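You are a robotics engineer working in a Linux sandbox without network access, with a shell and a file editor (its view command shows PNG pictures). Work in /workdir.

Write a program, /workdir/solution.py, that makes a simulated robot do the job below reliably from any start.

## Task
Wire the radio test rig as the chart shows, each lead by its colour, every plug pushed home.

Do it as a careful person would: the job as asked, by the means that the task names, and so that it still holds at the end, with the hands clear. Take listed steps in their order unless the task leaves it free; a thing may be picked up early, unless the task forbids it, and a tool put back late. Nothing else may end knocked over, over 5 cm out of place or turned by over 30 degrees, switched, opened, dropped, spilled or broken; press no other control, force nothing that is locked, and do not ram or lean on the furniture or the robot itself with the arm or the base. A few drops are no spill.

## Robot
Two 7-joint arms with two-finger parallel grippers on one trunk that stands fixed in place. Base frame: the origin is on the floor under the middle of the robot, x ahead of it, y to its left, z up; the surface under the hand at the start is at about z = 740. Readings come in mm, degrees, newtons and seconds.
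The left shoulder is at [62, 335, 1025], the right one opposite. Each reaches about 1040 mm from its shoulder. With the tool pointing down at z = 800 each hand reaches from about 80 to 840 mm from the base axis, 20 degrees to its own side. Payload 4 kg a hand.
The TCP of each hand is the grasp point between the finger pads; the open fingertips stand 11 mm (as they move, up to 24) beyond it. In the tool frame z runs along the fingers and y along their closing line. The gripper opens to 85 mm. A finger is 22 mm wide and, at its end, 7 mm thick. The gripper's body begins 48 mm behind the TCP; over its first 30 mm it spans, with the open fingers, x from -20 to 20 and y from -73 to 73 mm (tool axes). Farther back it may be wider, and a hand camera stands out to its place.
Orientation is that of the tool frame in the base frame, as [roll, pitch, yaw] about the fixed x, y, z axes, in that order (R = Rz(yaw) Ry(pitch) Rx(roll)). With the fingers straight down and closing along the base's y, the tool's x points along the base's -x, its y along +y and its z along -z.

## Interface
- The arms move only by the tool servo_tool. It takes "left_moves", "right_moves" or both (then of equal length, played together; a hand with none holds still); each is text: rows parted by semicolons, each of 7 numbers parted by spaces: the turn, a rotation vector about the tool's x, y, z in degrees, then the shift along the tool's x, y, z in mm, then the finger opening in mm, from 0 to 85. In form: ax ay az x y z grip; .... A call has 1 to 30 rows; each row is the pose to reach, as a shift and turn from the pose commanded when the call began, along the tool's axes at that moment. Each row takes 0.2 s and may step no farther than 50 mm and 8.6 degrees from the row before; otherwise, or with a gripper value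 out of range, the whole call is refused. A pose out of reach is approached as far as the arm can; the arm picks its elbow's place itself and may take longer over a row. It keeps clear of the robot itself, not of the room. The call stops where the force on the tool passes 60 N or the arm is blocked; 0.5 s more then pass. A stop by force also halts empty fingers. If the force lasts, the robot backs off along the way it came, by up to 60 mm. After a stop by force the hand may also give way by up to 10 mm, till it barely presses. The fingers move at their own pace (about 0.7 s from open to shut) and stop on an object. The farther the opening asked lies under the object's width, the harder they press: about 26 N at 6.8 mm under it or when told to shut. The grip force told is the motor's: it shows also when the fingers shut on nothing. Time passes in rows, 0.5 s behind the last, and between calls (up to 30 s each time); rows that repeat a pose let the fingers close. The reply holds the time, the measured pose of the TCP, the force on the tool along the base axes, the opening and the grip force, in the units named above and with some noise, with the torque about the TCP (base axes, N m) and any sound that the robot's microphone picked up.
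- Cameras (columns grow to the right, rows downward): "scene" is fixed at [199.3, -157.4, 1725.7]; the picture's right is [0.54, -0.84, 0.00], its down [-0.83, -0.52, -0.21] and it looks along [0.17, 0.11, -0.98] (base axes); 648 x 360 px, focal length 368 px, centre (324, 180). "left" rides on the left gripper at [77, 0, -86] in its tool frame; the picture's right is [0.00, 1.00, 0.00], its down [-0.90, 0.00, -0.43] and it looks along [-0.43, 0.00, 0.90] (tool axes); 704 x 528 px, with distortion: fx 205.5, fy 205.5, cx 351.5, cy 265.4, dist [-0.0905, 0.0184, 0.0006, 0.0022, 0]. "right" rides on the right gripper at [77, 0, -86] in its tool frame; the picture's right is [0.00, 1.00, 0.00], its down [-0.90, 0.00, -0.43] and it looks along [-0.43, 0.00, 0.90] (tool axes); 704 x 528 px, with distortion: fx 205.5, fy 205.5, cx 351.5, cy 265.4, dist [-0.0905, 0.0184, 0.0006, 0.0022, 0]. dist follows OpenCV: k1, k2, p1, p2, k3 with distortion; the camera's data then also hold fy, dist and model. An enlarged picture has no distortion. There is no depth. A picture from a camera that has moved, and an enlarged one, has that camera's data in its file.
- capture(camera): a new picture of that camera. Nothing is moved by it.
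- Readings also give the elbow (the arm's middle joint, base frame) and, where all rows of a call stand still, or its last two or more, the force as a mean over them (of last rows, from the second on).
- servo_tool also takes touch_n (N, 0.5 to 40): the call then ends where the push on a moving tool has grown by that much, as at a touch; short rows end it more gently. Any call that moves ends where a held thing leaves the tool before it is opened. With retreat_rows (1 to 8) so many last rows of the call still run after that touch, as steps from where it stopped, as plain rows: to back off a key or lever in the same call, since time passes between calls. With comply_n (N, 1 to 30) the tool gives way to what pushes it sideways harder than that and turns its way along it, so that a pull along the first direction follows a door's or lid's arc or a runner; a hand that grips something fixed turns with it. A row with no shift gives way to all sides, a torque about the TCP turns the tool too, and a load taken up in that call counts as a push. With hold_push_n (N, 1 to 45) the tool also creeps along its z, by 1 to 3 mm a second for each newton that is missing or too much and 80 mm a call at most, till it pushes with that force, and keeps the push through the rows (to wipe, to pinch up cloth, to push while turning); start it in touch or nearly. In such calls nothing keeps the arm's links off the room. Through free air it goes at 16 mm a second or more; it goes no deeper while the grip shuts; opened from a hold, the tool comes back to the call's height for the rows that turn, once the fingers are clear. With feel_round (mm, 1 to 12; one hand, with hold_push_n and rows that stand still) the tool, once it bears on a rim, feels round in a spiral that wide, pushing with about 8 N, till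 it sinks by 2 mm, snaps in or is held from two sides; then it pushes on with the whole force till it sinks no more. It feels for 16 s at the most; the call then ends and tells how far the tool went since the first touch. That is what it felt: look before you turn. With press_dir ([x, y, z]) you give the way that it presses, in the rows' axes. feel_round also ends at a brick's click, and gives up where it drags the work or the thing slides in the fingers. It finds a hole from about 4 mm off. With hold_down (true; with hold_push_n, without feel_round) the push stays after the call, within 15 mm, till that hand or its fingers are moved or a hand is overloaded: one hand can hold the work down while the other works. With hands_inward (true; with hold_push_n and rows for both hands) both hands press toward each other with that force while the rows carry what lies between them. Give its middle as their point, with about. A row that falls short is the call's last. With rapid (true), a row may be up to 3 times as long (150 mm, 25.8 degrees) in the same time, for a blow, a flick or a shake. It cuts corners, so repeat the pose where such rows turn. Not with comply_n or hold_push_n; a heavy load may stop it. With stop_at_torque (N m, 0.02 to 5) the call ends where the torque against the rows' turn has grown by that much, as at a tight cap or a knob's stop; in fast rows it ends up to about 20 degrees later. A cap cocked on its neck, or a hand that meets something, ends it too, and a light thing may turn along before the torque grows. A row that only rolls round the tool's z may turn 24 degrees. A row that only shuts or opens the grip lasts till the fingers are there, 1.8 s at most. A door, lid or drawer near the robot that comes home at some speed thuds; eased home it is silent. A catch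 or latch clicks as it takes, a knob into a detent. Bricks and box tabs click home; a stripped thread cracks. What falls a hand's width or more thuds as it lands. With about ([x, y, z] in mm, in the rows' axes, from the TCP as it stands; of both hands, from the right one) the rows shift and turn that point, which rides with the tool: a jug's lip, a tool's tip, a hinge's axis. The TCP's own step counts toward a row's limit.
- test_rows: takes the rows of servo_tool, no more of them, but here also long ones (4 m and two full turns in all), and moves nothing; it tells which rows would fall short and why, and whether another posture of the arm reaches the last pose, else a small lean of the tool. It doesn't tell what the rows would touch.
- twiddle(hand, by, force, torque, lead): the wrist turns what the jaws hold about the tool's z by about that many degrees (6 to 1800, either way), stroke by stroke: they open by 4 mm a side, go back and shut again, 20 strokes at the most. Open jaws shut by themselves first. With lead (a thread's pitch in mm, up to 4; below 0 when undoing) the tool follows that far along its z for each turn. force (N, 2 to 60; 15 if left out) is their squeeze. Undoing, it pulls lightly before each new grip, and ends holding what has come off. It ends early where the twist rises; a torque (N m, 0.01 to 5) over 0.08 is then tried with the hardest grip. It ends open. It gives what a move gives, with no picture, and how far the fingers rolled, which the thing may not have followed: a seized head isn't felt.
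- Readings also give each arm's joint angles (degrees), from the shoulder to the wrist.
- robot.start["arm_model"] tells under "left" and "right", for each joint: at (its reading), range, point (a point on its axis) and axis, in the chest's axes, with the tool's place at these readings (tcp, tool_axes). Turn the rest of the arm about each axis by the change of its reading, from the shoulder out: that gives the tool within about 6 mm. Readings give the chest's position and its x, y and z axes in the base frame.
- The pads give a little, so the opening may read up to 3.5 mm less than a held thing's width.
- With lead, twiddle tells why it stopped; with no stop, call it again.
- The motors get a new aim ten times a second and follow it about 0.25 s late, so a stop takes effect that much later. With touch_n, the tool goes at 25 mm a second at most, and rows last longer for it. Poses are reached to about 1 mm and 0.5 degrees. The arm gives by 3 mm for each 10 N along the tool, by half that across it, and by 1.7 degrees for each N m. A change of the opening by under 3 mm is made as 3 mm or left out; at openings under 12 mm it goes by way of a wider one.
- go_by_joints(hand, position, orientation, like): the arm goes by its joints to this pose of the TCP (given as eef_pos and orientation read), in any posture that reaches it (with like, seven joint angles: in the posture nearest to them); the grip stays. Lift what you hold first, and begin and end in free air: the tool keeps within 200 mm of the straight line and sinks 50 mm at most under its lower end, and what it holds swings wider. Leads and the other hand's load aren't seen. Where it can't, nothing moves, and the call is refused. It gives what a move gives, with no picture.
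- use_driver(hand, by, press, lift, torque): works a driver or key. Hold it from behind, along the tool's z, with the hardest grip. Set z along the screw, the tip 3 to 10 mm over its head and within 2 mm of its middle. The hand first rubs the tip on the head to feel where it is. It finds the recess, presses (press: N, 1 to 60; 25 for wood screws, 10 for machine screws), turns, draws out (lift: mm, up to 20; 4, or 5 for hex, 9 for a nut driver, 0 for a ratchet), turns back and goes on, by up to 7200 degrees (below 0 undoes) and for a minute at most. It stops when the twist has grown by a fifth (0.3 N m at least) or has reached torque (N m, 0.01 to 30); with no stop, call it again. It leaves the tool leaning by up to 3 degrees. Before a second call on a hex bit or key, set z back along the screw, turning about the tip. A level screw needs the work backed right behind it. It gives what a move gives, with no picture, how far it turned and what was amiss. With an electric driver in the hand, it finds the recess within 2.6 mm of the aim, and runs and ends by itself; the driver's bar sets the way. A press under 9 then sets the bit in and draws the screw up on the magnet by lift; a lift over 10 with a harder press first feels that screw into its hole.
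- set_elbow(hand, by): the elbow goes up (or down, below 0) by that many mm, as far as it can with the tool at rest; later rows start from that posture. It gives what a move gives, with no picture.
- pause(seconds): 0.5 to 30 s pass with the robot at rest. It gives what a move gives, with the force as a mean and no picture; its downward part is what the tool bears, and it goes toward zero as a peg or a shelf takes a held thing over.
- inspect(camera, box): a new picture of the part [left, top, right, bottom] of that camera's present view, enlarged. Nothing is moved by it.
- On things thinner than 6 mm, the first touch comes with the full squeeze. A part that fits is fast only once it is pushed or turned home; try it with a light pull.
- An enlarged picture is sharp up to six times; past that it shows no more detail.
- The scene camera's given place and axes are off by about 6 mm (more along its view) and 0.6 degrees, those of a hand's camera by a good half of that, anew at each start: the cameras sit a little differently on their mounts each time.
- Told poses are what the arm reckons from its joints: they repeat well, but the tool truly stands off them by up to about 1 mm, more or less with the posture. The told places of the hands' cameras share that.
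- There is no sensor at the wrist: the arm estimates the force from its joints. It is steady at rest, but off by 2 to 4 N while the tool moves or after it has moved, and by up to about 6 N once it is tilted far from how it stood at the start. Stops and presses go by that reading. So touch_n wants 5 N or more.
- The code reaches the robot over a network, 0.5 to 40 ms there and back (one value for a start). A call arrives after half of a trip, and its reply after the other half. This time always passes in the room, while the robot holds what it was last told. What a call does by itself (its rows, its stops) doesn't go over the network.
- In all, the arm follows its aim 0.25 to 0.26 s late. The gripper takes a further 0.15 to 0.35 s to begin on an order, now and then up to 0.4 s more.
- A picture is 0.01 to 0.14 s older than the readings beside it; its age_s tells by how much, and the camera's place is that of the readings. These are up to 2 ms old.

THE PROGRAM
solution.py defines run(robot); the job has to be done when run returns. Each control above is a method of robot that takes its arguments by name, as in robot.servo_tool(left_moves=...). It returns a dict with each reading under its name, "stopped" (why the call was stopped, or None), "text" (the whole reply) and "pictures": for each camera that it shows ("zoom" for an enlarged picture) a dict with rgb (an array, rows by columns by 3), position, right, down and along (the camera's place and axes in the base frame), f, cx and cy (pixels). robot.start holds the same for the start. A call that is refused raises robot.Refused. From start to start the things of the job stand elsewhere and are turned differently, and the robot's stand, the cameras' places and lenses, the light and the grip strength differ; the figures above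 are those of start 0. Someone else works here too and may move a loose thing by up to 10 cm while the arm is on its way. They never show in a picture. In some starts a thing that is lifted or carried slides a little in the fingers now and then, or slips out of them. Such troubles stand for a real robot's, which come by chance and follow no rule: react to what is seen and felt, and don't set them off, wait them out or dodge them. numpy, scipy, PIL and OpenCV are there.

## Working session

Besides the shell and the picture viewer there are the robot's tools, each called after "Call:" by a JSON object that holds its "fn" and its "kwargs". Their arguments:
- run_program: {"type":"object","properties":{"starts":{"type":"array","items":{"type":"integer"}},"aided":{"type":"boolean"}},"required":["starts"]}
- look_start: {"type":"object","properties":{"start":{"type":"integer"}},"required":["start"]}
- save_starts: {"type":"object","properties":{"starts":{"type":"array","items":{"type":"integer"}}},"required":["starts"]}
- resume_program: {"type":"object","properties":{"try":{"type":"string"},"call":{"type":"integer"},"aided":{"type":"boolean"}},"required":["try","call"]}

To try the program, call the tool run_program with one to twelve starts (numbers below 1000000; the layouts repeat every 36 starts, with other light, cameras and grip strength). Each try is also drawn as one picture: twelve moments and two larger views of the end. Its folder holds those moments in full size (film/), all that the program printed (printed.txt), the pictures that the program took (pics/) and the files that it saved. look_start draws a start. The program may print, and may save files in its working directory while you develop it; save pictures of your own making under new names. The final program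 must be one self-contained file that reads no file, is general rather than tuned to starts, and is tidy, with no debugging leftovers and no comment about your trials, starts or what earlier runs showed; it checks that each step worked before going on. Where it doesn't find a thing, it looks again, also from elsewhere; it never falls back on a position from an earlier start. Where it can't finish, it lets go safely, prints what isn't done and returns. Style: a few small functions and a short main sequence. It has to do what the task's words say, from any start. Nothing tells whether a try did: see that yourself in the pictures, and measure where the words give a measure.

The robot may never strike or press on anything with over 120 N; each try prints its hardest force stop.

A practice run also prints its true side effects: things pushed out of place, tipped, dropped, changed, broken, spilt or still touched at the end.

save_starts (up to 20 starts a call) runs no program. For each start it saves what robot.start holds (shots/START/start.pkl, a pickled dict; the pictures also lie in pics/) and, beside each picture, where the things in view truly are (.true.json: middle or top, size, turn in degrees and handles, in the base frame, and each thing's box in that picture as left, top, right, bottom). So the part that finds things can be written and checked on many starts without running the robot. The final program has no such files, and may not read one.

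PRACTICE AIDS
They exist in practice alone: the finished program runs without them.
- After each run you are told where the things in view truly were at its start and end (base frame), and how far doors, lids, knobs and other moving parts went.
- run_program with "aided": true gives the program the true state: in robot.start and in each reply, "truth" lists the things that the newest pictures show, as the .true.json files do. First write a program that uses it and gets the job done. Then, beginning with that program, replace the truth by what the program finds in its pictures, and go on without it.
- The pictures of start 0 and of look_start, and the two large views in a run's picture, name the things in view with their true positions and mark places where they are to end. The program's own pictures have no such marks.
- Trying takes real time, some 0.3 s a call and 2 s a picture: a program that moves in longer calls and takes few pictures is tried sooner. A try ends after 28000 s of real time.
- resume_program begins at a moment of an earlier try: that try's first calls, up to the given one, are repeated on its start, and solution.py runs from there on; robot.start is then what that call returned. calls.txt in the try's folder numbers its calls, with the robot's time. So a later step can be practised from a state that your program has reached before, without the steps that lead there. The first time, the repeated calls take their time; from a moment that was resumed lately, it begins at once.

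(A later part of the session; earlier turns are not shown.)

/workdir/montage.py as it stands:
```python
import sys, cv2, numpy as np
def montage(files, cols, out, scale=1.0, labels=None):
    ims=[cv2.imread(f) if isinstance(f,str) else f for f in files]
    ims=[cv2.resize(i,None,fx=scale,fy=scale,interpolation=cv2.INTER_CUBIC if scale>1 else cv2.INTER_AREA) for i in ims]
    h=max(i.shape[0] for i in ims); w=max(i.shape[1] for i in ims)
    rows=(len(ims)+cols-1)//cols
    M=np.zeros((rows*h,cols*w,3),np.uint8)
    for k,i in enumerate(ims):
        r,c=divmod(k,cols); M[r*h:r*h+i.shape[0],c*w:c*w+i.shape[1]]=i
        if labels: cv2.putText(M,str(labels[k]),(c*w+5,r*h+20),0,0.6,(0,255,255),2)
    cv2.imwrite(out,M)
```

```bash
cd /workdir && cat src/b_rig.py src/c_plugs.py
```

```text
# ---------------------------------------------------------------- the rig

def receiver_template():
    """The receiver's top, a mm a pixel, from its back edge to its front edge."""
    top = np.full((4 * 52, 4 * 166), 70, np.uint8)
    for name in "123456":
        cv2.putText(top, name, (int(4 * (83 - SOCKETS[name]) - 35), 4 * 49), cv2.FONT_HERSHEY_SIMPLEX, 3.4, 235, 12)
    top[4 * 9:4 * 15, 4 * 14:4 * 152] = 120
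    return cv2.resize(top, None, fx=0.25, fy=0.25, interpolation=cv2.INTER_AREA)


def spot_rig(view, middle):
    """The rig's frame to a few mm, by the digits on the receiver's top, and how well they matched."""
    template, found = receiver_template(), []
    for yaw in range(-20, 21, 4):
        sheet = Frame(middle, turn(yaw)) @ Frame([250, 300, 0], np.eye(3))
        top = view.flatten(sheet.at, -sheet.axes[:, 0], -sheet.axes[:, 1], (500, 600))
        match = cv2.matchTemplate(cv2.cvtColor(top, cv2.COLOR_RGB2GRAY), template, cv2.TM_CCOEFF_NORMED)
        _, score, _, (column, row) = cv2.minMaxLoc(match)
        found.append((score, Frame(sheet([-row - 54, -column - 82.5, SOCKET_HEIGHT - RECEIVER_HEIGHT]), sheet.axes)))
    return max(found, key=lambda entry: entry[0])


def find_rig(hands):
    left, right = hands
    for hand, x, y in ((right, 450, -100), (right, 520, -200), (left, 450, 100), (right, 350, -100)):
        hand.move(Frame([x, y, 1060], upright(0, 12)), rest=1)
        middle = np.array([x + 130, y, BENCH_Z + RECEIVER_HEIGHT])
        score, rig = spot_rig(hand.look(Frame(middle, np.eye(3)), [180, 240, 0]), middle)
        log('rig', score, rig.at, rig.yaw)
        if score > 0.5:
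            return rig
        hand.park()
    raise Trouble("the rig was not found")


def socket_at(rig, name):
    return rig @ Frame([0, SOCKETS[name], 0], np.eye(3))


def group_at(rig, group):
    return rig @ Frame([0, np.mean([SOCKETS[name] for name in group]), 0], np.eye(3))


def peak(scores):
    """The row and column of the highest score, to a fraction of a pixel, and that score."""
    _, best, _, (column, row) = cv2.minMaxLoc(scores)
    rows, columns = np.mgrid[:scores.shape[0], :scores.shape[1]]
    weight = np.maximum(scores - best + 0.1, 0) * (np.hypot(rows - row, columns - column) < 6)
    return np.array([(rows * weight).sum(), (columns * weight).sum()]) / weight.sum(), best


def spot_socket(view, socket, slack):
    """Where the socket's light frame shows on the front plane, within slack mm, and how well it matched."""
    template = np.zeros((64, 112), np.float32)
    template[6:-6, 6:-6], template[11:-11, 11:-11] = 1, 0
    template = cv2.GaussianBlur(template, (0, 0), 1.5)[:, 2:-2]
    shape = np.add(template.shape, int(20 * slack))
    down, right = -0.1 * socket.axes[:, 2], -0.1 * socket.axes[:, 1]
    origin = socket.at - (shape[0] - 1) / 2 * down - (shape[1] - 1) / 2 * right
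    front = view.flatten(origin, down, right, shape).min(-1).astype(np.float32)
    (row, column), score = peak(cv2.matchTemplate(front, template, cv2.TM_CCOEFF_NORMED))
    return socket.at + (row - 10 * slack) * down + (column - 10 * slack) * right, score


def calibrate(hand, rig):
    """Look at the sockets from all round; this gives the camera's error and the rig's exact frame."""
    seen = []

    def misses(change):
        result = [change[:6] / [30, 30, 30, 3, 3, 3]]
        for view, names, pixels in seen:
            view.camera = view.told.nudged(change[:6])
            fitted = rig.nudged(np.r_[change[6:9], 0, 0, change[9]])
            result.append((view.pixels([socket_at(fitted, name).at for name in names]) - pixels).ravel() * 200 / view.f)
        return np.concatenate(result + [change[6:] / 300])

    change, fitted = np.zeros(10), rig
    near, far = GROUPS[1 - hand.sign], GROUPS[1 + hand.sign]
    for group, yaw, lean, roll, distance in (
            (RECEIVER, 0, 20, 0, 200), (RECEIVER, 0, 20, 0, 280), (RECEIVER, 35, 25, -10, 190), (RECEIVER, 0, 42, 0, 180),
            (RECEIVER, -35, 25, 10, 190), (RECEIVER, 0, 10, -15, 190), (RECEIVER, 0, 10, 15, 190),
            (far, -20 * hand.sign, 25, 0, 210), (near, 0, 15, 0, 190)):
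        middle = group_at(fitted, group)
        pose = hand.eyeing(middle.at, upright(rig.yaw + yaw, lean, roll), distance)
        if not hand.reaches(pose):
            continue
        hand.move(pose, rest=2)
        view = hand.look(middle, [5, 80, 12])
        spots = {name: spot_socket(view, socket_at(fitted, name), 6 if len(seen) > 2 else 10) for name in group}
        names = [name for name in spots if spots[name][1] > 0.55]
        log('cal', hand.side, yaw, lean, roll, np.round([s[1] for s in spots.values()], 2), fitted.local([s[0] for s in spots.values()])[[0, -1], 1:].round(1).ravel(), 'short', np.linalg.norm(hand.pose.at - pose.at))
        if len(names) > len(group) / 2:
            seen.append((view, names, view.pixels([spots[name][0] for name in names])))
            change = least_squares(misses, change, loss="soft_l1", f_scale=0.3).x
            hand.error, fitted = change[:6], rig.nudged(np.r_[change[6:9], 0, 0, change[9]])
    log('calibrated', hand.side, change[:6].round(2), fitted.at.round(2), round(fitted.yaw, 2), 'rms', np.std(misses(change)[6:-4]).round(3), len(seen))
    if len(seen) < 4:
        raise Trouble("the rig's sockets were not seen")
    return fitted
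# ---------------------------------------------------------------- seeing plugs

# A plug's frame: origin amid the body's front face, x along the nose. Home, it is its socket's frame.
PLUG_LENGTH, PLUG_WIDTH, PLUG_HEIGHT = 22.0, 12.0, 9.0
HUES = {"red": (-14, 12), "orange": (12, 34), "yellow": (34, 75), "green": (90, 165), "blue": (195, 250)}
COLOURS = (*HUES, "white")
CABLE = 3.0


def rounded_box(back, front, width, height, chamfer):
    half = np.array([front - back, width, height]) / 2
    corners = lattice([-1, 1], [-1, 1], [-1, 1])
    return np.concatenate([corners * (half - chamfer * (1 - axis)) for axis in np.eye(3)]) + [(front + back) / 2, 0, 0]


def ring(x, radius):
    angles = np.linspace(0, 2 * np.pi, 16, endpoint=False)
    return np.c_[np.full(16, x), radius * np.cos(angles), radius * np.sin(angles)]


PLUG_PARTS = (rounded_box(0, 8, 7.6, 3, 0.3),
              rounded_box(-PLUG_LENGTH, 0, PLUG_WIDTH, PLUG_HEIGHT, 0.6),
              np.r_[ring(-22, 2.6), ring(-28, 1.9)],
              np.r_[ring(-28, 1.5), ring(-30, 1.5)])


def colour_masks(view):
    """For each lead's colour, and for black, the pixels that have it, judged against the bench around them."""
    small = cv2.resize(view.rgb, None, fx=120 / view.f, fy=120 / view.f, interpolation=cv2.INTER_AREA)
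    bench = cv2.resize(cv2.medianBlur(small, 25), view.rgb.shape[1::-1]).astype(np.float32)
    cast = np.median((bench / (bench.mean(-1, keepdims=True) + 1)).reshape(-1, 3), axis=0)
    ratio = (cv2.GaussianBlur(view.rgb, (0, 0), 0.7) + np.float32(4)) / (cast * bench.mean(-1, keepdims=True) + 4)
    hue, saturation, value = cv2.split(cv2.cvtColor(ratio.astype(np.float32), cv2.COLOR_RGB2HSV))
    masks = {name: ((hue - low) % 360 < high - low) & (saturation > 0.2) & (value > 0.35) for name, (low, high) in HUES.items()}
    masks["orange"] |= masks["yellow"] & (hue < 47) & (view.rgb[..., 0] > 240)      # overexposed, it turns yellowish
    masks["white"] = (saturation < 0.2) & (value > np.clip(0.5 + 125 / (bench.mean(-1) + 1), 1.1, 1.3))
    masks["black"] = (saturation < 0.4) & (value < 0.65)
    return {name: cv2.blur(mask.astype(np.float32), (5, 5)) for name, mask in masks.items()}


def placed(plug, changes, points):
    """Where these points of the plug lie after each of many changes of its pose."""
    spins = Rotation.from_rotvec(changes[:, 3:], degrees=True).as_matrix()
    middle = np.array([-PLUG_LENGTH / 2, 0, 0])
    return plug((points - middle) @ spins.transpose(0, 2, 1) + middle + changes[:, None, :3])


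def shifted(plug, change):
    middle = Frame([-PLUG_LENGTH / 2, 0, 0], np.eye(3))
    return (plug @ middle).nudged(change) @ middle.inverse()


def likeness(view, masks, colour, plug, changes):
    """How well the colours fit a plug in each pose: 1 for body, boot and cable in place and nothing more."""
    def share(name, *values):
        return view.sample(masks[name], placed(plug, changes, lattice(*values)))
    return (0.6 * share(colour, [-19, -15, -11, -7, -3], [-4, 0, 4], [2]).mean(1)
            - 0.3 * share(colour, [-19, -11, -3], [-10, 10], [0]).mean(1)
            - 0.3 * share(colour, [5, 7, 12], [-2, 0, 2], [1]).mean(1)
            + 0.2 * share("black", [-25, -26.5], [0], [0]).mean(1)
            + 0.2 * share(colour, [-32, -33.5], [-1.5, 0, 1.5], [-0.5]).reshape(-1, 2, 3).max(2).mean(1))


def outline(view, plug):
    """Points of the plug that lie on the visible outlines of its parts, with the outline's normal in the picture."""
    points, normals, nearer = [], [], []
    behind = plug.local(view.camera.at)[0] < -PLUG_LENGTH / 2
    for part in PLUG_PARTS[::-1 if behind else 1]:
        pixels = view.pixels(plug(part)).astype(np.float32)
        hull = cv2.convexHull(pixels, returnPoints=False).ravel()
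        for a, b in zip(hull, np.roll(hull, -1)):
            along = pixels[b] - pixels[a]
            count = int(round(np.linalg.norm(along) / view.scale_at(plug.at) / 0.5))
            for share in (np.arange(count) + 0.5) / max(count, 1):
                pixel = tuple(map(float, pixels[a] + share * along))
                if all(cv2.pointPolygonTest(other, pixel, False) < 0 for other in nearer):
                    points.append(part[a] + share * (part[b] - part[a]))
                    normals.append(np.array([along[1], -along[0]]) / np.linalg.norm(along))
        nearer.append(pixels[hull])
    return np.array(points), np.array(normals, np.float32)


def edge_scores(view, plug, changes, blur):
    """How well the plug's outline lies on the picture's edges after each of many changes of its pose."""
    points, normals = outline(view, plug)
    pixels = view.pixels(placed(plug, changes, points)).astype(np.float32)
    (left, top), (right, bottom) = [np.clip(edge, 0, view.rgb.shape[1::-1]).astype(int)
                                    for edge in (pixels.min((0, 1)) - 20, pixels.max((0, 1)) + 20)]
    if right <= left or bottom <= top:
        return np.zeros(len(changes))
    sigma = max(blur * view.scale_at(plug.at), 0.8)
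    light = cv2.GaussianBlur(np.log(view.rgb[top:bottom, left:right] + np.float32(12)), (0, 0), sigma)
    pixels -= np.float32([left, top])
    across = sum(cv2.remap(cv2.Sobel(light, -1, 1 - axis, axis, scale=sigma / 8), pixels, None, cv2.INTER_LINEAR)
                 * normals[:, axis, None] for axis in (0, 1))
    strength = np.sqrt(np.einsum("ijk,ijk->ij", across, across))
    return (strength / (strength + 0.15)).mean(1)


def scatter(count, spans):
    """So many changes of a pose within the spans (x, y, z, roll, pitch, yaw); the first is no change."""
    return np.r_[np.zeros((1, 6)), np.random.default_rng(0).uniform(-1, 1, (count, 6)) * spans]


def fit_plug(views, plug, spans):
    """The pose within the spans whose outline lies best on the pictures' edges, and its score."""
    changes = scatter(30 * 2 ** np.count_nonzero(spans) + 300, spans)
    for shrink, blur in ((1, 0.6), (0.5, 0.4), (0.25, 0.3), (0.12, 0.2), (0.05, 0.15)):
        scores = np.mean([edge_scores(view, plug, changes * shrink, blur) for view in views], axis=0)
        plug = shifted(plug, changes[scores.argmax()] * shrink)
    return plug, scores.max()


def spot_plugs(view, masks, colour):
    """The plugs of this colour that lie on the bench, the likeliest first, each with its likeness."""
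    thickness = cv2.distanceTransform(np.uint8(masks[colour] > 0.5), cv2.DIST_L2, 5)
    steps = np.arange(-4.5, 5, 1.5)
    changes, found = lattice(steps, steps, [0], [0], [0], range(-180, 180, 10)), []
    while True:
        _, radius, _, pixel = cv2.minMaxLoc(thickness)
        middle = view.on_level(pixel, BENCH_Z + PLUG_HEIGHT / 2)
        scale = view.scale_at(middle)
        if radius < max(3 * scale, 2):
            return sorted(found, key=lambda entry: -entry[0])
        cv2.circle(thickness, pixel, int(max(8 * scale, radius)), 0, -1)
        if radius < 14 * scale:
            plug = Frame(middle + [PLUG_LENGTH / 2, 0, 0], np.eye(3))
            scores = likeness(view, masks, colour, plug, changes)
            found.append((scores.max(), shifted(plug, changes[scores.argmax()])))


def trace_cable(view, masks, colour, plug):
    """The plug's cable up to the lead's middle, as points 5 mm apart; it may pass under other things."""
    gain = np.maximum(masks[colour], 0.5 * sum(masks.values()).clip(0, 1))
    gain = cv2.GaussianBlur(gain, (0, 0), 0.7 * view.scale_at(plug.at))
    bends = np.radians(np.arange(-28, 29, 4))
    paths = view.on_level(view.pixels(plug([-30, 0, 0])), BENCH_Z + CABLE / 2)[None, None]
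    headings, scores = np.radians([plug.yaw + 180]), np.zeros(1)
    for _ in range(33):
        parent, bend = np.repeat(np.arange(len(paths)), len(bends)), np.tile(bends, len(paths))
        headings = headings[parent] + bend
        steps = np.c_[np.cos(headings), np.sin(headings), 0 * headings][:, None] * np.array([[2.5], [5.0]])
        ahead = paths[parent, -1:] + steps
        scores = scores[parent] + view.sample(gain, ahead).mean(1) - 1.5 * bend ** 2
        order = np.argsort(-scores)
        _, distinct = np.unique(np.c_[ahead[:, 1, :2], 10 * headings].round()[order], axis=0, return_index=True)
        best = order[np.sort(distinct)[:150]]
        paths, headings, scores = np.concatenate([paths[parent], ahead[:, 1:]], 1)[best], headings[best], scores[best]
    return paths[0]


def lying_over(view, masks, colour, cable):
    """The colours of the leads that lie across this cable."""
    line = np.linspace(cable[:-1], cable[1:], 5, False).reshape(1, -1, 3)
    hidden = view.sample(masks[colour], line) < 0.3
    return {other for other in COLOURS if (hidden & (view.sample(masks[other], line) > 0.6)).any()}
```

```bash
cd /workdir && cat src/d_work.py src/dev.py
```

```text
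# ---------------------------------------------------------------- surveying the bench

CHART = {"1": "yellow", "2": "blue", "3": "white", "4": "green", "5": "red", "6": "orange",
         "ELEVATOR": "yellow", "AILERON": "blue", "THROTTLE": "white", "RUDDER": "green", "BATTERY": "red", "GEAR": "orange"}
BENCH_DEPTH = 265.0         # from the sockets to the bench's front edge
Plug = namedtuple("Plug", "colour frame cable under")


def mosaic(tiles, rig):
    """Enlarged views from one place, joined into one picture of the bench that looks straight down."""
    corner, down, right = rig([30, 360, -SOCKET_HEIGHT]), -rig.axes[:, 0], -rig.axes[:, 1]
    rgb = np.max([tile.flatten(corner, down / 2, right / 2, (680, 1440)) for tile in tiles], axis=0)
    f, cx, cy = 2 * (tiles[0].camera.at - corner) @ np.c_[UP, right, down]
    return View(dict(rgb=rgb, f=f, cx=cx, cy=cy, position=tiles[0].camera.at, right=right, down=down, along=-UP))


def middle_of(frame):
    return frame([-PLUG_LENGTH / 2, 0, 0])


class Bench:
    """What one look from above shows: the sockets that are still open and the loose plugs for them."""

    def __init__(self, view, rig, plugged):
        self.view, self.rig, self.masks = view, rig, colour_masks(view)
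        self.todo = [name for name in CHART if name not in plugged or not self.occupied(name)]
        beside_rig = np.arange(len(view.rgb))[:, None] > view.pixels(rig([-10, 0, -SOCKET_HEIGHT]))[1]
        self.masks = {name: mask * beside_rig for name, mask in self.masks.items()}
        self.things = sum(self.masks.values()).clip(0, 1)
        self.plugs = []
        for colour, wanted in Counter(CHART[name] for name in self.todo).items():
            self.find_plugs(colour, wanted)
        logsurvey(view, self.plugs)

    def occupied(self, name):
        changes = lattice([-1, 0, 1], [-2, 0, 2], [0], [0], [0], [0])
        return likeness(self.view, self.masks, CHART[name], socket_at(self.rig, name), changes).max() > 0.35

    def find_plugs(self, colour, wanted):
        for score, frame in spot_plugs(self.view, self.masks, colour):
            known = self.lead(colour)
            if score < 0.6 or len(known) == wanted:
                break
            if any(np.linalg.norm(middle_of(frame) - middle_of(other.frame)) < 9 for other in known):
                continue
            frame, fit = fit_plug([self.view], frame, [3, 3, 0, 0, 0, 10])
            cable = trace_cable(self.view, self.masks, colour, frame)
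            shown = {other: self.view.sample(self.masks[other], cable[None, :16]).mean() for other in COLOURS}
            cable = cable[np.cumprod(self.rig.local(cable)[:, 0] > -BENCH_DEPTH) > 0]
            if fit > 0.35 and shown[colour] >= max(0.4, *shown.values()) and len(cable) > 1:
                self.plugs.append(Plug(colour, frame, cable, lying_over(self.view, self.masks, colour, cable)))
            log('  seen', colour, score, fit, shown[colour], self.rig.local(frame.at)[:2].round(0), round(frame.yaw), self.plugs[-1].under if self.plugs and self.plugs[-1].frame is frame else 'no')

    def lead(self, colour):
        return [plug for plug in self.plugs if plug.colour == colour]

    def anchors(self, colour):
        """The sockets in which this lead already sits."""
        return [socket_at(self.rig, name) for name in CHART if CHART[name] == colour and name not in self.todo]

    def clutter(self, frame, along, across):
        """The share of the bench that isn't bare at these places along and across the frame."""
        return self.view.sample(self.things, frame(lattice(along, across, [0]))[None]).mean()


def survey(hand, plugged):
    """Look the bench over, and again from other places while plugs are missing."""
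    poses = [hand.rig @ Frame([x, y * hand.sign, 240], upright())
             for x, y in ((-130, 0), (-160, 110), (-160, -90), (-130, 200), (-190, 50), (-190, 200))]
    benches = []
    for pose in [pose for pose in poses if hand.reaches(pose)][:3]:
        hand.move(pose, grip=85, step=45, rest=2)
        tiles = [hand.look(hand.rig @ offset(x, y, -SOCKET_HEIGHT), [90, 190, 0]) for x in (-55, -225) for y in (-175, 175)]
        benches.append(Bench(mosaic(tiles, hand.rig), hand.rig, plugged))
        if len(benches[-1].plugs) == len(benches[-1].todo):
            break
    return min(benches, key=lambda bench: len(bench.todo) - len(bench.plugs))


# ---------------------------------------------------------------- choosing what to do next

def span_of(colour):
    """The middle between this lead's two sockets, and half their distance."""
    low, high = sorted(SOCKETS[name] for name in CHART if CHART[name] == colour)
    return (low + high) / 2, (high - low) / 2


def loop_of(colour, rig):
    """The corners of the ground that this lead will cover once it is plugged in."""
    middle, half = span_of(colour)
    corners = [(20, half + 15), (-55, half + 15), (half / 2 - 190, 35)]
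    return rig([(x, middle + side * y, 0) for x, y in corners for side in (-1, 1)])


def within(points, frame):
    """Whether a plug lies on the ground that these points span."""
    hull = cv2.convexHull(np.float32(points[:, :2]))
    return any(cv2.pointPolygonTest(hull, tuple(frame([x, 0, 0])[:2]), False) > 0 for x in (8, -28))


def strain(first, second):
    """How hard two leads would pull at each other if they became linked; below 2 it does no harm."""
    return ((span_of(first)[0] - span_of(second)[0]) / 140) ** 2


def harm(bench, first, second):
    """What it costs to plug in the first lead while the second is still loose."""
    loop = loop_of(first, bench.rig)
    path = np.concatenate([loop] + [plug.cable for plug in bench.lead(first)])
    pinned = any(second in plug.under for plug in bench.lead(first))
    buried = sum(within(loop, plug.frame) for plug in bench.lead(second))
    swept = sum(within(path, plug.frame) for plug in bench.lead(second))
    return 3 * pinned + buried * (0.5 + strain(first, second)) + swept


def next_lead(bench):
    """A lead that is begun, or else the first one in the least harmful order."""
    colours = sorted({plug.colour for plug in bench.plugs})
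    costs = {pair: harm(bench, *pair) for pair in permutations(colours, 2)}
    order = min(permutations(colours), key=lambda order: sum(costs[pair] for pair in combinations(order, 2)))
    log('  order', order, sum(costs[pair] for pair in combinations(order, 2)))
    return sorted(order, key=lambda colour: not bench.anchors(colour))


def crowded(bench, plug):
    """Whether another plug lies where the fingers must go."""
    shape = lattice(range(-28, 9, 3), [-6, 0, 6], [0])
    return any((np.abs(plug.frame.local(other.frame(shape)) + [14, 0, 0])[:, :2] < [13, 17]).all(1).any()
               for other in bench.plugs if other is not plug)


def next_job(bench, colour, setbacks):
    """Which plug of this lead goes to which socket: by a short way that leads away from the other plug."""
    def cost(plug, name):
        socket = socket_at(bench.rig, name).at
        across = any((socket[1] - mate.frame.at[1]) * np.sign(plug.frame.at[1] - mate.frame.at[1]) < 25
                     for mate in bench.lead(colour) if mate is not plug)
        return np.linalg.norm(plug.frame.at - socket) + 90 * across + 150 * crowded(bench, plug) + 60 * setbacks[name]
    return min(((plug, name) for plug in bench.lead(colour) for name in bench.todo if CHART[name] == colour), key=lambda job: cost(*job))


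def free_place(bench, plug, toward, avoid=None):
    """A bare place for the plug, not far from where it lies and from the given point."""
    heading = turn(plug.frame.yaw - np.clip(plug.frame.yaw - bench.rig.yaw, -50, 50) * (avoid is None))

    def cost(frame):
        x, y, _ = bench.rig.local(frame.at)
        shift = np.linalg.norm(frame.at - plug.frame.at)
        taut = any(np.linalg.norm(frame.at - anchor.at) > 190 for anchor in bench.anchors(plug.colour))
        barred = shift < 30 or not -185 < x < -45 or abs(y) > 290 or taut or avoid is not None and within(avoid, frame @ offset(10))
        return (1000 * barred + shift + np.linalg.norm(frame.at - toward)
                + 700 * bench.clutter(frame, range(-32, 14, 2), range(-22, 23, 2)))
    return min((Frame(plug.frame.at + shift, heading) for shift in lattice(range(-150, 151, 10), range(-100, 101, 10), [0])), key=cost)


# ---------------------------------------------------------------- handling plugs

HOVER = 50.0                # how far above the bench a plug is carried
STANDOFF = 20.0             # how far before its socket a plug is lined up
OPENING = 17.0


def pinch(frame, lean, clearance):
    """The tool's pose with the fingertips at the frame's origin, but no lower than this above the bench."""
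    axes = frame.axes @ upright(0, lean)
    lowest = frame.at[2] - 11 * abs(axes[2, 0])
    return Frame(frame.at - FINGERTIP * axes[:, 2] + max(0.0, BENCH_Z + clearance - lowest) * UP, axes)


def grasp(plug, lean):
    return pinch(plug @ offset(-14, 0, -1), lean, 1.5)


def let_go(hand):
    hand.move(grip=OPENING)
    hand.rise(100)


def drag(hands, bench, plug, goal):
    """Move a plug to the goal by its own cable."""
    cable, change = plug.cable, goal @ plug.frame.inverse()
    best = np.clip(-plug.frame.local(goal.at)[0] / 5, 6, 18)
    spots = {k: Frame(cable[k] - 5 * UP, turn(np.degrees(np.arctan2(*(cable[k - 2] - cable[k + 2])[1::-1]))))
             for k in range(3, min(len(cable) - 2, 20))}
    if not spots:
        raise Trouble(f"the {plug.colour} cable is off the bench")
    k = min(spots, key=lambda k: bench.clutter(spots[k], range(-12, 13), np.r_[-16:-3, 4:17]) + abs(k - best) / 200)

    def route(_, lean):
        start = pinch(spots[k], lean, -0.3)
        return [start.moved(HOVER * UP), start, change @ start, (change @ start).moved(HOVER * UP)]
    hand, lean = choose_hand(hands, (0, 10, -10, -20), route)
    above, start, end, _ = route(hand, lean)
    log('DRAG', plug.colour, hand.side, k, lean, bench.rig.local(plug.frame.at)[:2].round(0), bench.rig.local(goal.at)[:2].round(0), hand.text.split('\n')[0])
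    hand.go(above, start.moved(12 * UP), grip=13, rest=1)
    hand.move(start, step=3, touch_n=8)
    hand.move(grip=0, rest=1)
    log('  shut', hand.width, hand.pose.at - start.at)
    if not 0.5 < hand.width < CABLE + 1:
        raise Trouble("the fingers did not close on the cable alone")
    hand.go(start.moved(15 * UP), end.moved(15 * UP), end.moved(4 * UP), step=5, touch_n=8)
    let_go(hand)


def look_closely(hand, plug, lean):
    """The plug's exact pose, from two sides, for it may lie raised or tilted."""
    above = grasp(plug.frame, lean).moved(HOVER * UP)
    sides = [above.moved(plug.frame.axes @ [0, y, 20]) for y in (-80, 80)]
    views = []
    for pose in min(sides, key=lambda side: abs(side.at[1] - hand.rig.at[1]) + 1000 * (not hand.reaches(side))), above:
        hand.go(pose, grip=OPENING, rest=2)
        views.append(hand.look(plug.frame @ offset(-11, 0, 5), [32, 32, 12]))
    changes = scatter(6000, [14, 12, 13, 0, 0, 15]) + [0, 0, 10, 0, 0, 0]
    scores = np.mean([likeness(view, colour_masks(view), plug.colour, plug.frame, changes) for view in views], axis=0)
    rough = shifted(plug.frame, np.median(changes[np.argsort(-scores)[:8]], axis=0))
    frame, fit = fit_plug(views, rough, [3, 2, 4, 20, 15, 8])
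    flat, flat_fit = fit_plug(views, plug.frame, [4, 4, 0, 0, 0, 8])
    log('  close', scores.max(), 'free', fit, fr(plug.frame.inverse() @ frame), 'flat', flat_fit, fr(plug.frame.inverse() @ flat))
    logviews('close', views, plug=plug.frame, frame=frame)
    if flat_fit > fit - 0.02:
        frame, fit = flat, flat_fit
    if fit < 0.3 or scores.max() < 0.45:
        raise Trouble(f"the {plug.colour} plug is no longer where it lay")
    return Frame(frame.at, turn(frame.yaw, -np.degrees(np.arcsin(frame.axes[2, 0]))))


def see_held(hand, held):
    """Where the plug now sits in the fingers, and the view that showed it."""
    if hand.width < PLUG_WIDTH - 2:
        raise Trouble("the plug has slipped out")
    view = hand.look(hand.pose @ held, [25, 25, 5])
    tool = view.told @ hand.mount.inverse()
    frame, fit = fit_plug([view], tool @ held, [6, 2, 0, 0, 15, 0])
    log('  held', fit, fr((tool @ held).inverse() @ frame), 'w', hand.width)
    if fit < 0.33:
        raise Trouble("the plug has slipped")
    return tool.inverse() @ frame, view


def pick(hand, frame, lean):
    """Take the plug, draw its nose from under whatever lies on it, and lift it. Gives its pose in the tool's frame."""
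    pose = grasp(frame, lean)
    hand.go(pose.moved(16 * UP), rest=1)
    if not hand.move(pose, step=5, touch_n=8):
        raise Trouble("the fingers met something beside the plug")
    hand.move(grip=0, rest=1)
    log('  grip', hand.width, hand.force, hand.pose.at - pose.at)
    if abs(hand.width - PLUG_WIDTH) > 1.5:
        raise Trouble("the fingers did not close on the plug alone")
    held = see_held(hand, pose.inverse() @ frame)[0]
    back = pose.moved(-14 * frame.axes[:, 0] + UP)
    hand.go(back, back.moved((BENCH_Z + HOVER - frame.at[2]) * UP), step=15)
    return held


def way_over(start, end, anchors):
    """Poses that arch over a lead's seated plug, so that the slack sweeps nothing along."""
    poses = []
    for anchor in anchors:
        for share in (0.2, 0.4, 0.6, 0.8, 1.0):
            at = start.at + share * (end.at - start.at)
            room = np.sqrt(max(200 ** 2 - np.sum((at - anchor([-20, 0, 0]))[:2] ** 2), 0)) - 25
            lift = np.clip(room, 0, abs(end.at[1] - start.at[1]) / 2)
            poses.append(Frame(at + lift * UP, Rotation.from_matrix([start.axes, end.axes]).mean([1 - share, share]).as_matrix()))
    return poses + [end]


def push_home(hand, held, socket):
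    """Push the held plug into the socket, feeling round for it if need be. Tells whether it snapped in."""
    for feel in (False, True):
        held, view = see_held(hand, held)
        spot, score = spot_socket(view, socket, 3)
        home = socket @ offset(y=socket.local(spot)[1] * (score > 0.6)) @ held.inverse()
        log('  socket', score, socket.local(spot), hand.force)
        along = socket.axes[:, 0]
        hand.go(home.moved(-10 * along), step=5, rest=1)
        if feel:
            hand.move(rest=1, hold_push_n=20, feel_round=3, press_dir=held.axes[:, 0].tolist())
        else:
            hand.move(home.moved(9 * along), home, step=2.5, touch_n=22)
        log('  push', feel, "snap" in hand.text, socket.local((hand.pose @ held).at), hand.force)
        if "snap" in hand.text:
            return True
        hand.go(home.moved(-STANDOFF * along), step=5, rest=2)
    return False


def plug_in(hands, bench, plug, name):
    def route(hand, lean):
        take, put = grasp(plug.frame, lean), grasp(socket_at(hand.rig, name) @ offset(10), lean)
        return [take.moved(HOVER * UP), take, take.moved(HOVER * UP), put.moved(30 * UP), put]
    hand, lean = choose_hand(hands, (8, 14, 2, 20, -4, 26), route)
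    log('PLAN', plug.colour, name, hand.side, lean, hand.text.split('\n')[0])
    held = pick(hand, look_closely(hand, plug, lean), lean)
    socket = socket_at(hand.rig, name)
    ready = socket @ offset(-STANDOFF) @ held.inverse()
    arch = way_over(hand.pose, ready.moved(25 * UP), [] if plug.under else bench.anchors(plug.colour))
    hand.go(*filter(hand.reaches, arch[:-1]), arch[-1], step=25)
    log('  carried', hand.force, 'arch', round(max(p.at[2] for p in arch) - arch[-1].at[2]))
    hand.go(ready, step=10, rest=2)
    if not push_home(hand, held, socket):
        raise Trouble("the plug did not go home")
    let_go(hand)


def lay_down(hand):
    """Let go of whatever the hand holds, close over the bench and clear of the rig."""
    if hand.grip == 0 and hand.width > 1:
        tip = hand.rig.local(hand.pose([0, 0, FINGERTIP]))
        if tip[2] > 12 - SOCKET_HEIGHT:
            back = hand.pose.moved(hand.rig.axes @ [min(0, -95 - tip[0]), 0, 0])
            hand.move(back, back.moved((8 - SOCKET_HEIGHT - tip[2]) * UP), step=5, touch_n=8)
    let_go(hand)


def standing_proud(hands):
    """Look closely at every socket; gives the plugs that aren't home, with their sockets."""
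    proud = []
    for group in GROUPS:
        def route(hand, lean):
            return [hand.eyeing(group_at(hand.rig, group)([-12, 0, 0]), upright(hand.rig.yaw, lean), 200)]
        hand, lean = choose_hand(hands, (0, 10, -10, 20), route)
        hand.go(*route(hand, lean), grip=85, rest=2)
        view = hand.look(group_at(hand.rig, group) @ offset(-15), [25, 85, 5])
        for name in group:
            socket = socket_at(hand.rig, name)
            frame, fit = fit_plug([view], socket @ offset(-3), [5, 2, 0, 0, 0, 0])
            log('  final', name, fit, socket.local(frame.at))
            if fit < 0.35 or socket.local(frame.at)[0] < -1.8:
                proud.append((Plug(CHART[name], frame, None, set(COLOURS)), name))
    return proud


def clear_the_way(hands, bench, plug, name, setbacks):
    """Drag one plug aside if that should come first. Tells whether it did."""
    loop = loop_of(plug.colour, bench.rig)
    for other in bench.plugs:
        free = not bench.anchors(other.colour) and not any(mate.under for mate in bench.lead(other.colour))
        if free and strain(plug.colour, other.colour) > 2 and within(loop, other.frame) and setbacks[other.colour] < 3:
            setbacks[other.colour] += 1
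            drag(hands, bench, other, free_place(bench, other, other.frame([-100, 0, 0]), loop))
            return True
    if setbacks[name] % 3 in ((0, 1) if crowded(bench, plug) else (2,)):
        setbacks[name] += 1
        drag(hands, bench, plug, free_place(bench, plug, socket_at(bench.rig, name)([-100, 0, 0])))
        return True
    return False


def wire_up(hands):
    plugged, setbacks = set(), Counter()
    for _ in range(30):
        try:
            bench = survey(hands[0], plugged)
            if not bench.todo:
                proud = standing_proud(hands)
                if not proud:
                    return []
                plug, name = proud[0]
            elif not bench.plugs:
                break
            else:
                jobs = [next_job(bench, colour, setbacks) for colour in next_lead(bench)]
                plug, name = min(jobs, key=lambda job: setbacks[job[1]] // 6)
                if clear_the_way(hands, bench, plug, name, setbacks):
                    continue
            setbacks[name] += 1
            plug_in(hands, bench, plug, name)
            plugged.add(name)
            setbacks[name] = 0
        except Trouble as trouble:
            log('TROUBLE', trouble)
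            lay_down(hands[0])
    return bench.todo


def run(robot):
    hands = [Hand(robot, "left"), Hand(robot, "right")]
    for hand in hands:
        hand.flip_wrist()
    rig = find_rig(hands)
    for hand in hands[::-1]:
        take_over(hands, hand)
        hand.rig = rig = calibrate(hand, rig)
    print("not done:", wire_up(hands))
    hands[0].park()

import pickle, time
np.set_printoptions(suppress=True, linewidth=200, precision=2)
def log(*a):
    print(*[round(float(x), 2) if isinstance(x, (float, np.floating)) else x for x in a], file=open('log.txt', 'a'))
def dump(name, obj):
    pickle.dump(obj, open(name + '.pkl', 'wb'))
def vd(v):
    return dict(rgb=v.rgb, f=v.f, cx=v.centre[0], cy=v.centre[1], position=v.camera.at, right=v.camera.axes[:, 0], down=v.camera.axes[:, 1], along=v.camera.axes[:, 2])
def logmove(hand, aim):
    extra = [l[:90] for l in hand.text.split('\n') if not l.startswith(('left_', 'right_', 'chest', 'time', 'stops so far', 'stopped', 'heard: snap')) and 'joints allow a turn' not in l]
    short = np.linalg.norm(hand.pose.at - aim.at)
    if extra or hand.stopped or short > 13:
        log('   mv', hand.side, hand.text.split('\n')[0][8:], aim.at.round(0), 'short', round(short), 'F', hand.force.round(0), 'w', hand.width, (hand.stopped or '')[15:75], extra, hand.joints.round(0))
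def fr(f):
    return f'{f.at.round(1)} {Rotation.from_matrix(f.axes).as_euler("xyz", degrees=True).round(1)}'
SEQ = [0]
def logsurvey(view, plugs):
    SEQ[0] += 1
    d = vd(view); rgb = d.pop('rgb')
    cv2.imwrite(f'sv{SEQ[0]:02d}.jpg', rgb[..., ::-1], [cv2.IMWRITE_JPEG_QUALITY, 97])
    dump(f'sv{SEQ[0]:02d}', dict(view=d, plugs=[(p.colour, p.frame.at, p.frame.axes, p.cable, p.under, 0) for p in plugs]))
    log('survey', SEQ[0])
def logviews(tag, views, **k):
    SEQ.append(0)
    dump(f'{tag}{SEQ[0]:02d}_{len(SEQ)}', dict(views=[dict(vd(v), rgb=cv2.imencode('.jpg', v.rgb, [1, 95])[1]) for v in views], **{n: (f.at, f.axes) for n, f in k.items()}))
```

```bash
cd /workdir && cat lg.sh sv2.py && ls runs | tail -20 && sh lg.sh 017_start21 && sh lg.sh 017_start13 && sh lg.sh 017_start35
```

```text
grep -E "^(survey|DRAG|PLAN|TROUBLE|   mv|NOTE|  push True|  push False False)" runs/$1/log.txt | sed -E 's/time_s: [0-9.]+//; s/  +/ /g; s/\(right hand\)|\(left hand\)//; s/the force on the tool changed by as much as/touch/; s/(left|right) hand out of reach, approached as far as the arm can/OOR/; s/PLAN ([a-z])[a-z]+ ([A-Z0-9]{1,3})[A-Z]* ([lr])[a-z]+ /\1>\2 \3/; s/survey /#/' | cut -c1-${2:-120} | tr '\n' ' ' | sed 's/  */ /g'; echo
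import glob,pickle,cv2,sys,numpy as np
from lib import View,Frame
from montage import montage
COL=dict(red=(0,0,255),orange=(0,140,255),yellow=(0,255,255),green=(0,200,0),blue=(255,80,0),white=(255,255,255))
def load(run,k):
    d=pickle.load(open(f'runs/{run}/sv{k:02d}.pkl','rb'))
    v=View(dict(d['view'],rgb=cv2.imread(f'runs/{run}/sv{k:02d}.jpg')[...,::-1].copy()))
    return v,d['plugs']
def draw(run,k,marks=True):
    v,plugs=load(run,k); im=(255*(v.rgb[...,::-1]/255.)**0.75).astype('uint8').copy()
    if marks:
      for p in plugs:
        c,at,axes,cable,under,crowded=p[:6]
        for q in v.pixels(cable[::2]): cv2.circle(im,tuple(int(x) for x in q),2,(0,0,0),-1)
        q=v.pixels(Frame(at,axes)([14,0,0])).astype(int)
        cv2.circle(im,tuple(map(int,q)),5,(255,0,255),-1)
        if under: cv2.putText(im,''.join(u[0] for u in under),tuple(map(int,q+[6,0])),0,1,(255,0,255),2)
    return im
if __name__=='__main__':
    run=sys.argv[1]; ks=eval('['+sys.argv[2]+']'); cols=int(sys.argv[3]) if len(sys.argv)>3 else 3
    ims=[draw(run,k)[:,40:-40] for k in ks]
    montage(ims,cols,'v/a.png',min(1,1800/cols/1360),labels=[str(k) for k in ks])
012_start64
013_start0
014_start10
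015_start10
016_start0
016_start11
016_start13
016_start21
016_start5
016_start64
017_start0
017_start10
017_start11
017_start12
017_start13
017_start21
017_start33
017_start35
017_start5
017_start64
#1 DRAG red left 9 0 [-116. 88.] [-166. 88.] #2 DRAG red right 15 0 [-94. 123.] [-184. 143.] #3 g>4 r8 #4 g>RUD r8 #5 b>AIL r8 #6 b>2 l8 #7 y>1 l8 mv left 223.4 [476. -74. 769.] short 10 F [-1. 0. 2.] w 17.2 4 : touch w [] [ 29. 54. -31. 84. -140. -48. -63.] TROUBLE the fingers met something beside the plug #8 y>1 l8 mv left 236.4 [476. -74. 769.] short 15 F [-2. 0. 4.] w 16.8 4 : touch w [] [ 29. 54. -32. 83. -140. -50. -62.] TROUBLE the fingers met something beside the plug #9 y>ELE l8 mv left 249.2 [476. -74. 768.] short 11 F [ 2. -1. -1.] w 16.8 4 : touch w ['heard: pop'] [ 29. 54. -32. 84. -138. -48. TROUBLE the fingers met something beside the plug #10 DRAG green left 11 0 [ -5. -12.] [-55. 28.] #11 g>4 l8 #12 DRAG yellow left 13 0 [-21. -28.] [-71. 42.] #13 y>ELE l8 #14 y>1 l8 #15 w>THR r2 #16 w>3 l8 #17 o>6 l8 #18 o>GEA r8 #19 r>5 r8 #20 r>BAT r8 #21 
#1 g>4 l8 #2 g>RUD l8 #3 DRAG red left 18 0 [-103. 127.] [-183. 67.] #4 y>1 l8 #5 y>ELE l8 #6 o>GEA r8 #7 o>6 r8 #8 DRAG white right 6 -10 [-154. -132.] [-105. -122.] #9 w>THR r2 #10 w>3 r8 #11 r>5 r8 #12 r>BAT r8 #13 b>AIL r8 #14 b>2 l8 #15 g>4 r8 mv right 434.0 [480. -64. 811.] short 1 F [-3. 1. -4.] w 12.1 ['heard: pop'] [ 67. 43. 46. 108. 137. -34. 2.] #16 
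#1 o>6 r8 #2 #3 o>GEA r8 #4 DRAG yellow left 18 0 [-52. -58.] [-172. -78.] TROUBLE the fingers did not close on the cable alone #5 DRAG yellow left 18 0 [-52. -59.] [-172. -79.] #6 r>5 l8 #7 r>BAT r8 #8 #9 b>AIL r8 #10 #11 b>2 r8 #12 #13 g>4 r8 #14 g>RUD r8 mv right 314.8 [436. 12. 768.] short 6 F [2. 2. 1.] w 16.8 4 : touch [] [ 59. 44. 23. 103. 152. -30. 8.] TROUBLE the fingers met something beside the plug #15 g>RUD r8 mv right 327.7 [434. 13. 768.] short 5 F [ 1. -0. 0.] w 17.2 4 : touch [] [ 60. 44. 25. 103. 149. -31. 12.] TROUBLE the fingers met something beside the plug #16 #17 DRAG green right 6 0 [-66. 72.] [-66. 112.] #18 #19 g>RUD r8 #20 #21 y>1 r8 #22 #23 y>ELE r8 #24 #25 w>THR r8 mv right 444.4 [ 473. -273. 768.] short 7 F [-0. 0. 3.] w 16.8 4 : touch [] [ 26. 37. 25. 121. 137. -21. 38.] TROUBLE the fingers met something beside the plug #26 #27 w>THR r8 mv right 463.6 [ 478. -169. 815.] short 0 F [ 2. -1. -2.] w 12.0 ['heard: pop'] [ 49. 37. 38. 113. 144. -34. 12.] #28 r>BAT r8 #29 w>3 r8 #30 
```

```bash
cd /workdir && grep -h "final" runs/017_start*/log.txt | awk '{print}' | sort -k3 -n | head -20; echo; grep "final" runs/017_start13/log.txt; cat runs/017_start64/log.txt; cat runs/017_start64/printed.txt
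```

```text
  final BATTERY 0.47 [-0.09  1.46  0.  ]
  final RUDDER 0.47 [ 0.04 -1.37  0.  ]
  final 1 0.52 [-0.5   0.74  0.  ]
  final THROTTLE 0.53 [-0.02  0.8   0.  ]
  final BATTERY 0.54 [0.8  0.08 0.  ]
  final 1 0.55 [-0.2   0.39  0.  ]
  final 5 0.55 [ 0.32 -0.1   0.  ]
  final 6 0.55 [0.31 0.13 0.  ]
  final 1 0.56 [0.07 0.07 0.  ]
  final 1 0.56 [0.36 0.22 0.  ]
  final 2 0.56 [-0.1   0.29  0.  ]
  final 4 0.56 [0.03 0.69 0.  ]
  final 5 0.56 [ 0.07 -0.19  0.  ]
  final 5 0.56 [0.61 0.09 0.  ]
  final BATTERY 0.56 [0.56 0.26 0.  ]
  final BATTERY 0.56 [0.73 0.2  0.  ]
  final BATTERY 0.56 [0.88 0.3  0.  ]
  final 1 0.57 [ 0.7  -0.02  0.  ]
  final 2 0.57 [ 0.86 -0.01  0.  ]
  final 5 0.57 [0.08 0.19 0.  ]

  final AILERON 0.59 [0.55 0.32 0.  ]
  final ELEVATOR 0.65 [0.59 0.06 0.  ]
  final RUDDER 0.59 [ 0.4  -0.12  0.  ]
  final 1 0.55 [-0.2   0.39  0.  ]
  final 2 0.59 [ 0.03 -0.15  0.  ]
  final 3 0.62 [0.07 0.16 0.  ]
  final 4 0.59 [-2.3  -0.01  0.  ]
  final 5 0.57 [0.08 0.19 0.  ]
  final 6 0.58 [-0.06  0.23  0.  ]
  final THROTTLE 0.58 [0.71 0.23 0.  ]
  final GEAR 0.6 [0.51 0.18 0.  ]
  final BATTERY 0.56 [0.73 0.2  0.  ]
  final AILERON 0.59 [0.11 0.04 0.  ]
  final ELEVATOR 0.63 [ 0.12 -0.28  0.  ]
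  final RUDDER 0.58 [ 0.07 -0.41  0.  ]
  final 1 0.56 [0.07 0.07 0.  ]
  final 2 0.58 [ 0.28 -0.45  0.  ]
  final 3 0.61 [0.02 0.03 0.  ]
  final 4 0.6 [ 0.25 -0.03  0.  ]
  final 5 0.56 [ 0.07 -0.19  0.  ]
  final 6 0.57 [0.23 0.05 0.  ]
  final THROTTLE 0.59 [0.93 0.32 0.  ]
  final GEAR 0.6 [0.69 0.21 0.  ]
  final BATTERY 0.56 [0.88 0.3  0.  ]
rig 0.64 [ 469.  -148.5  767. ] 0.0
cal right 0 20 0 [0.9  0.83 0.9  0.91 0.91 0.92] [ 70.9  -2.  -67.2  -1.8] short 1.08
cal right 0 20 0 [0.93 0.88 0.93 0.95 0.95 0.93] [ 67.4   0.  -67.4   0.1] short 0.29
cal right 0 10 -15 [0.93 0.93 0.91 0.92 0.91 0.91] [ 67.1  -0.9 -67.8  -0.9] short 0.63
cal right 0 10 15 [0.89 0.85 0.91 0.92 0.92 0.93] [ 66.3   0.6 -68.3   0.5] short 0.25
cal right 20 25 0 [0.92 0.93 0.92] [230.1   0.6 120.7   0.5] short 0.93
cal right 0 15 0 [0.92 0.91 0.85] [-120.4    0.1 -230.1    0.2] short 1.04
calibrated right [-2.8  -3.36 -1.    0.   -0.23  0.11] [ 462.85 -150.69  766.61] -0.06 rms 0.15 6
cal left -35 25 10 [0.89 0.89 0.89 0.89 0.9  0.9 ] [ 69.1   0.4 -64.6  -0.7] short 1.71
cal left 0 10 -15 [0.92 0.92 0.9  0.91 0.91 0.9 ] [ 67.3  -1.8 -68.8  -1.7] short 1.32
cal left 0 15 0 [0.9  0.91 0.92] [230.6  -0.6 120.2  -0.7] short 1.61
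calibrated left [-0.86  1.64 -2.24  0.04  0.01 -0.35] [ 463.14 -149.62  767.45] -0.08 rms 0.01 3
Traceback (most recent call last):
  File "solution.py", line 893, in run
    hand.rig = rig = calibrate(hand, rig)
                     ~~~~~~~~~^^^^^^^^^^^
  File "solution.py", line 348, in calibrate
    raise Trouble("the rig's sockets were not seen")
<run_path>.Trouble: the rig's sockets were not seen
```

```bash
cd /workdir && python3 sv2.py 017_start35 "1,2,8,14,16,19,25,27,28" 3 && grep -A14 -E "^survey (1|7|13|24)$" runs/017_start35/log.txt | grep -E "seen|survey" | head -60
```

```text
survey 1
  seen yellow 1.0 0.51 0.9 [-43. -19.] -6 {'orange'}
  seen yellow 0.76 0.39 0.0 [-74. -55.] 167 no
  seen yellow 0.74 0.4 0.0 [-74. -56.] 176 no
  seen yellow 0.66 0.24 1.0 [-290. -152.] 92 no
  seen blue 1.0 0.5 1.0 [-144.  191.] -3 set()
survey 7
  seen yellow 0.99 0.47 1.0 [-155.  -27.] 4 set()
  seen yellow 0.98 0.48 1.0 [-172.  -71.] 3 set()
  seen blue 1.0 0.52 1.0 [-144.  192.] -3 set()
  seen blue 0.98 0.53 1.0 [-143.  234.] -3 set()
  seen white 0.99 0.52 0.94 [ -21. -262.] 5 set()
survey 13
  seen yellow 0.98 0.49 1.0 [-172.  -71.] 3 set()
  seen yellow 0.95 0.46 1.0 [-155.  -27.] 4 set()
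  seen white 0.98 0.51 0.97 [ -21. -262.] 5 set()
  seen white 0.8 0.5 0.9 [ -24. -221.] 5 set()
  seen green 0.82 0.42 0.89 [-64.  70.] 28 set()
survey 24
  seen white 0.98 0.5 0.95 [ -21. -263.] 5 set()
  seen white 0.85 0.47 0.86 [ -24. -221.] 5 set()
survey 25
  seen white 0.99 0.52 0.97 [ -21. -262.] 5 set()
  seen white 0.79 0.47 0.0 [ -46. -222.] -176 no
  seen white 0.79 0.47 0.0 [ -46. -222.] -175 no
survey 26
  seen white 0.98 0.5 0.94 [ -21. -263.] 5 set()
  seen white 0.85 0.47 0.87 [ -24. -221.] 5 set()
```

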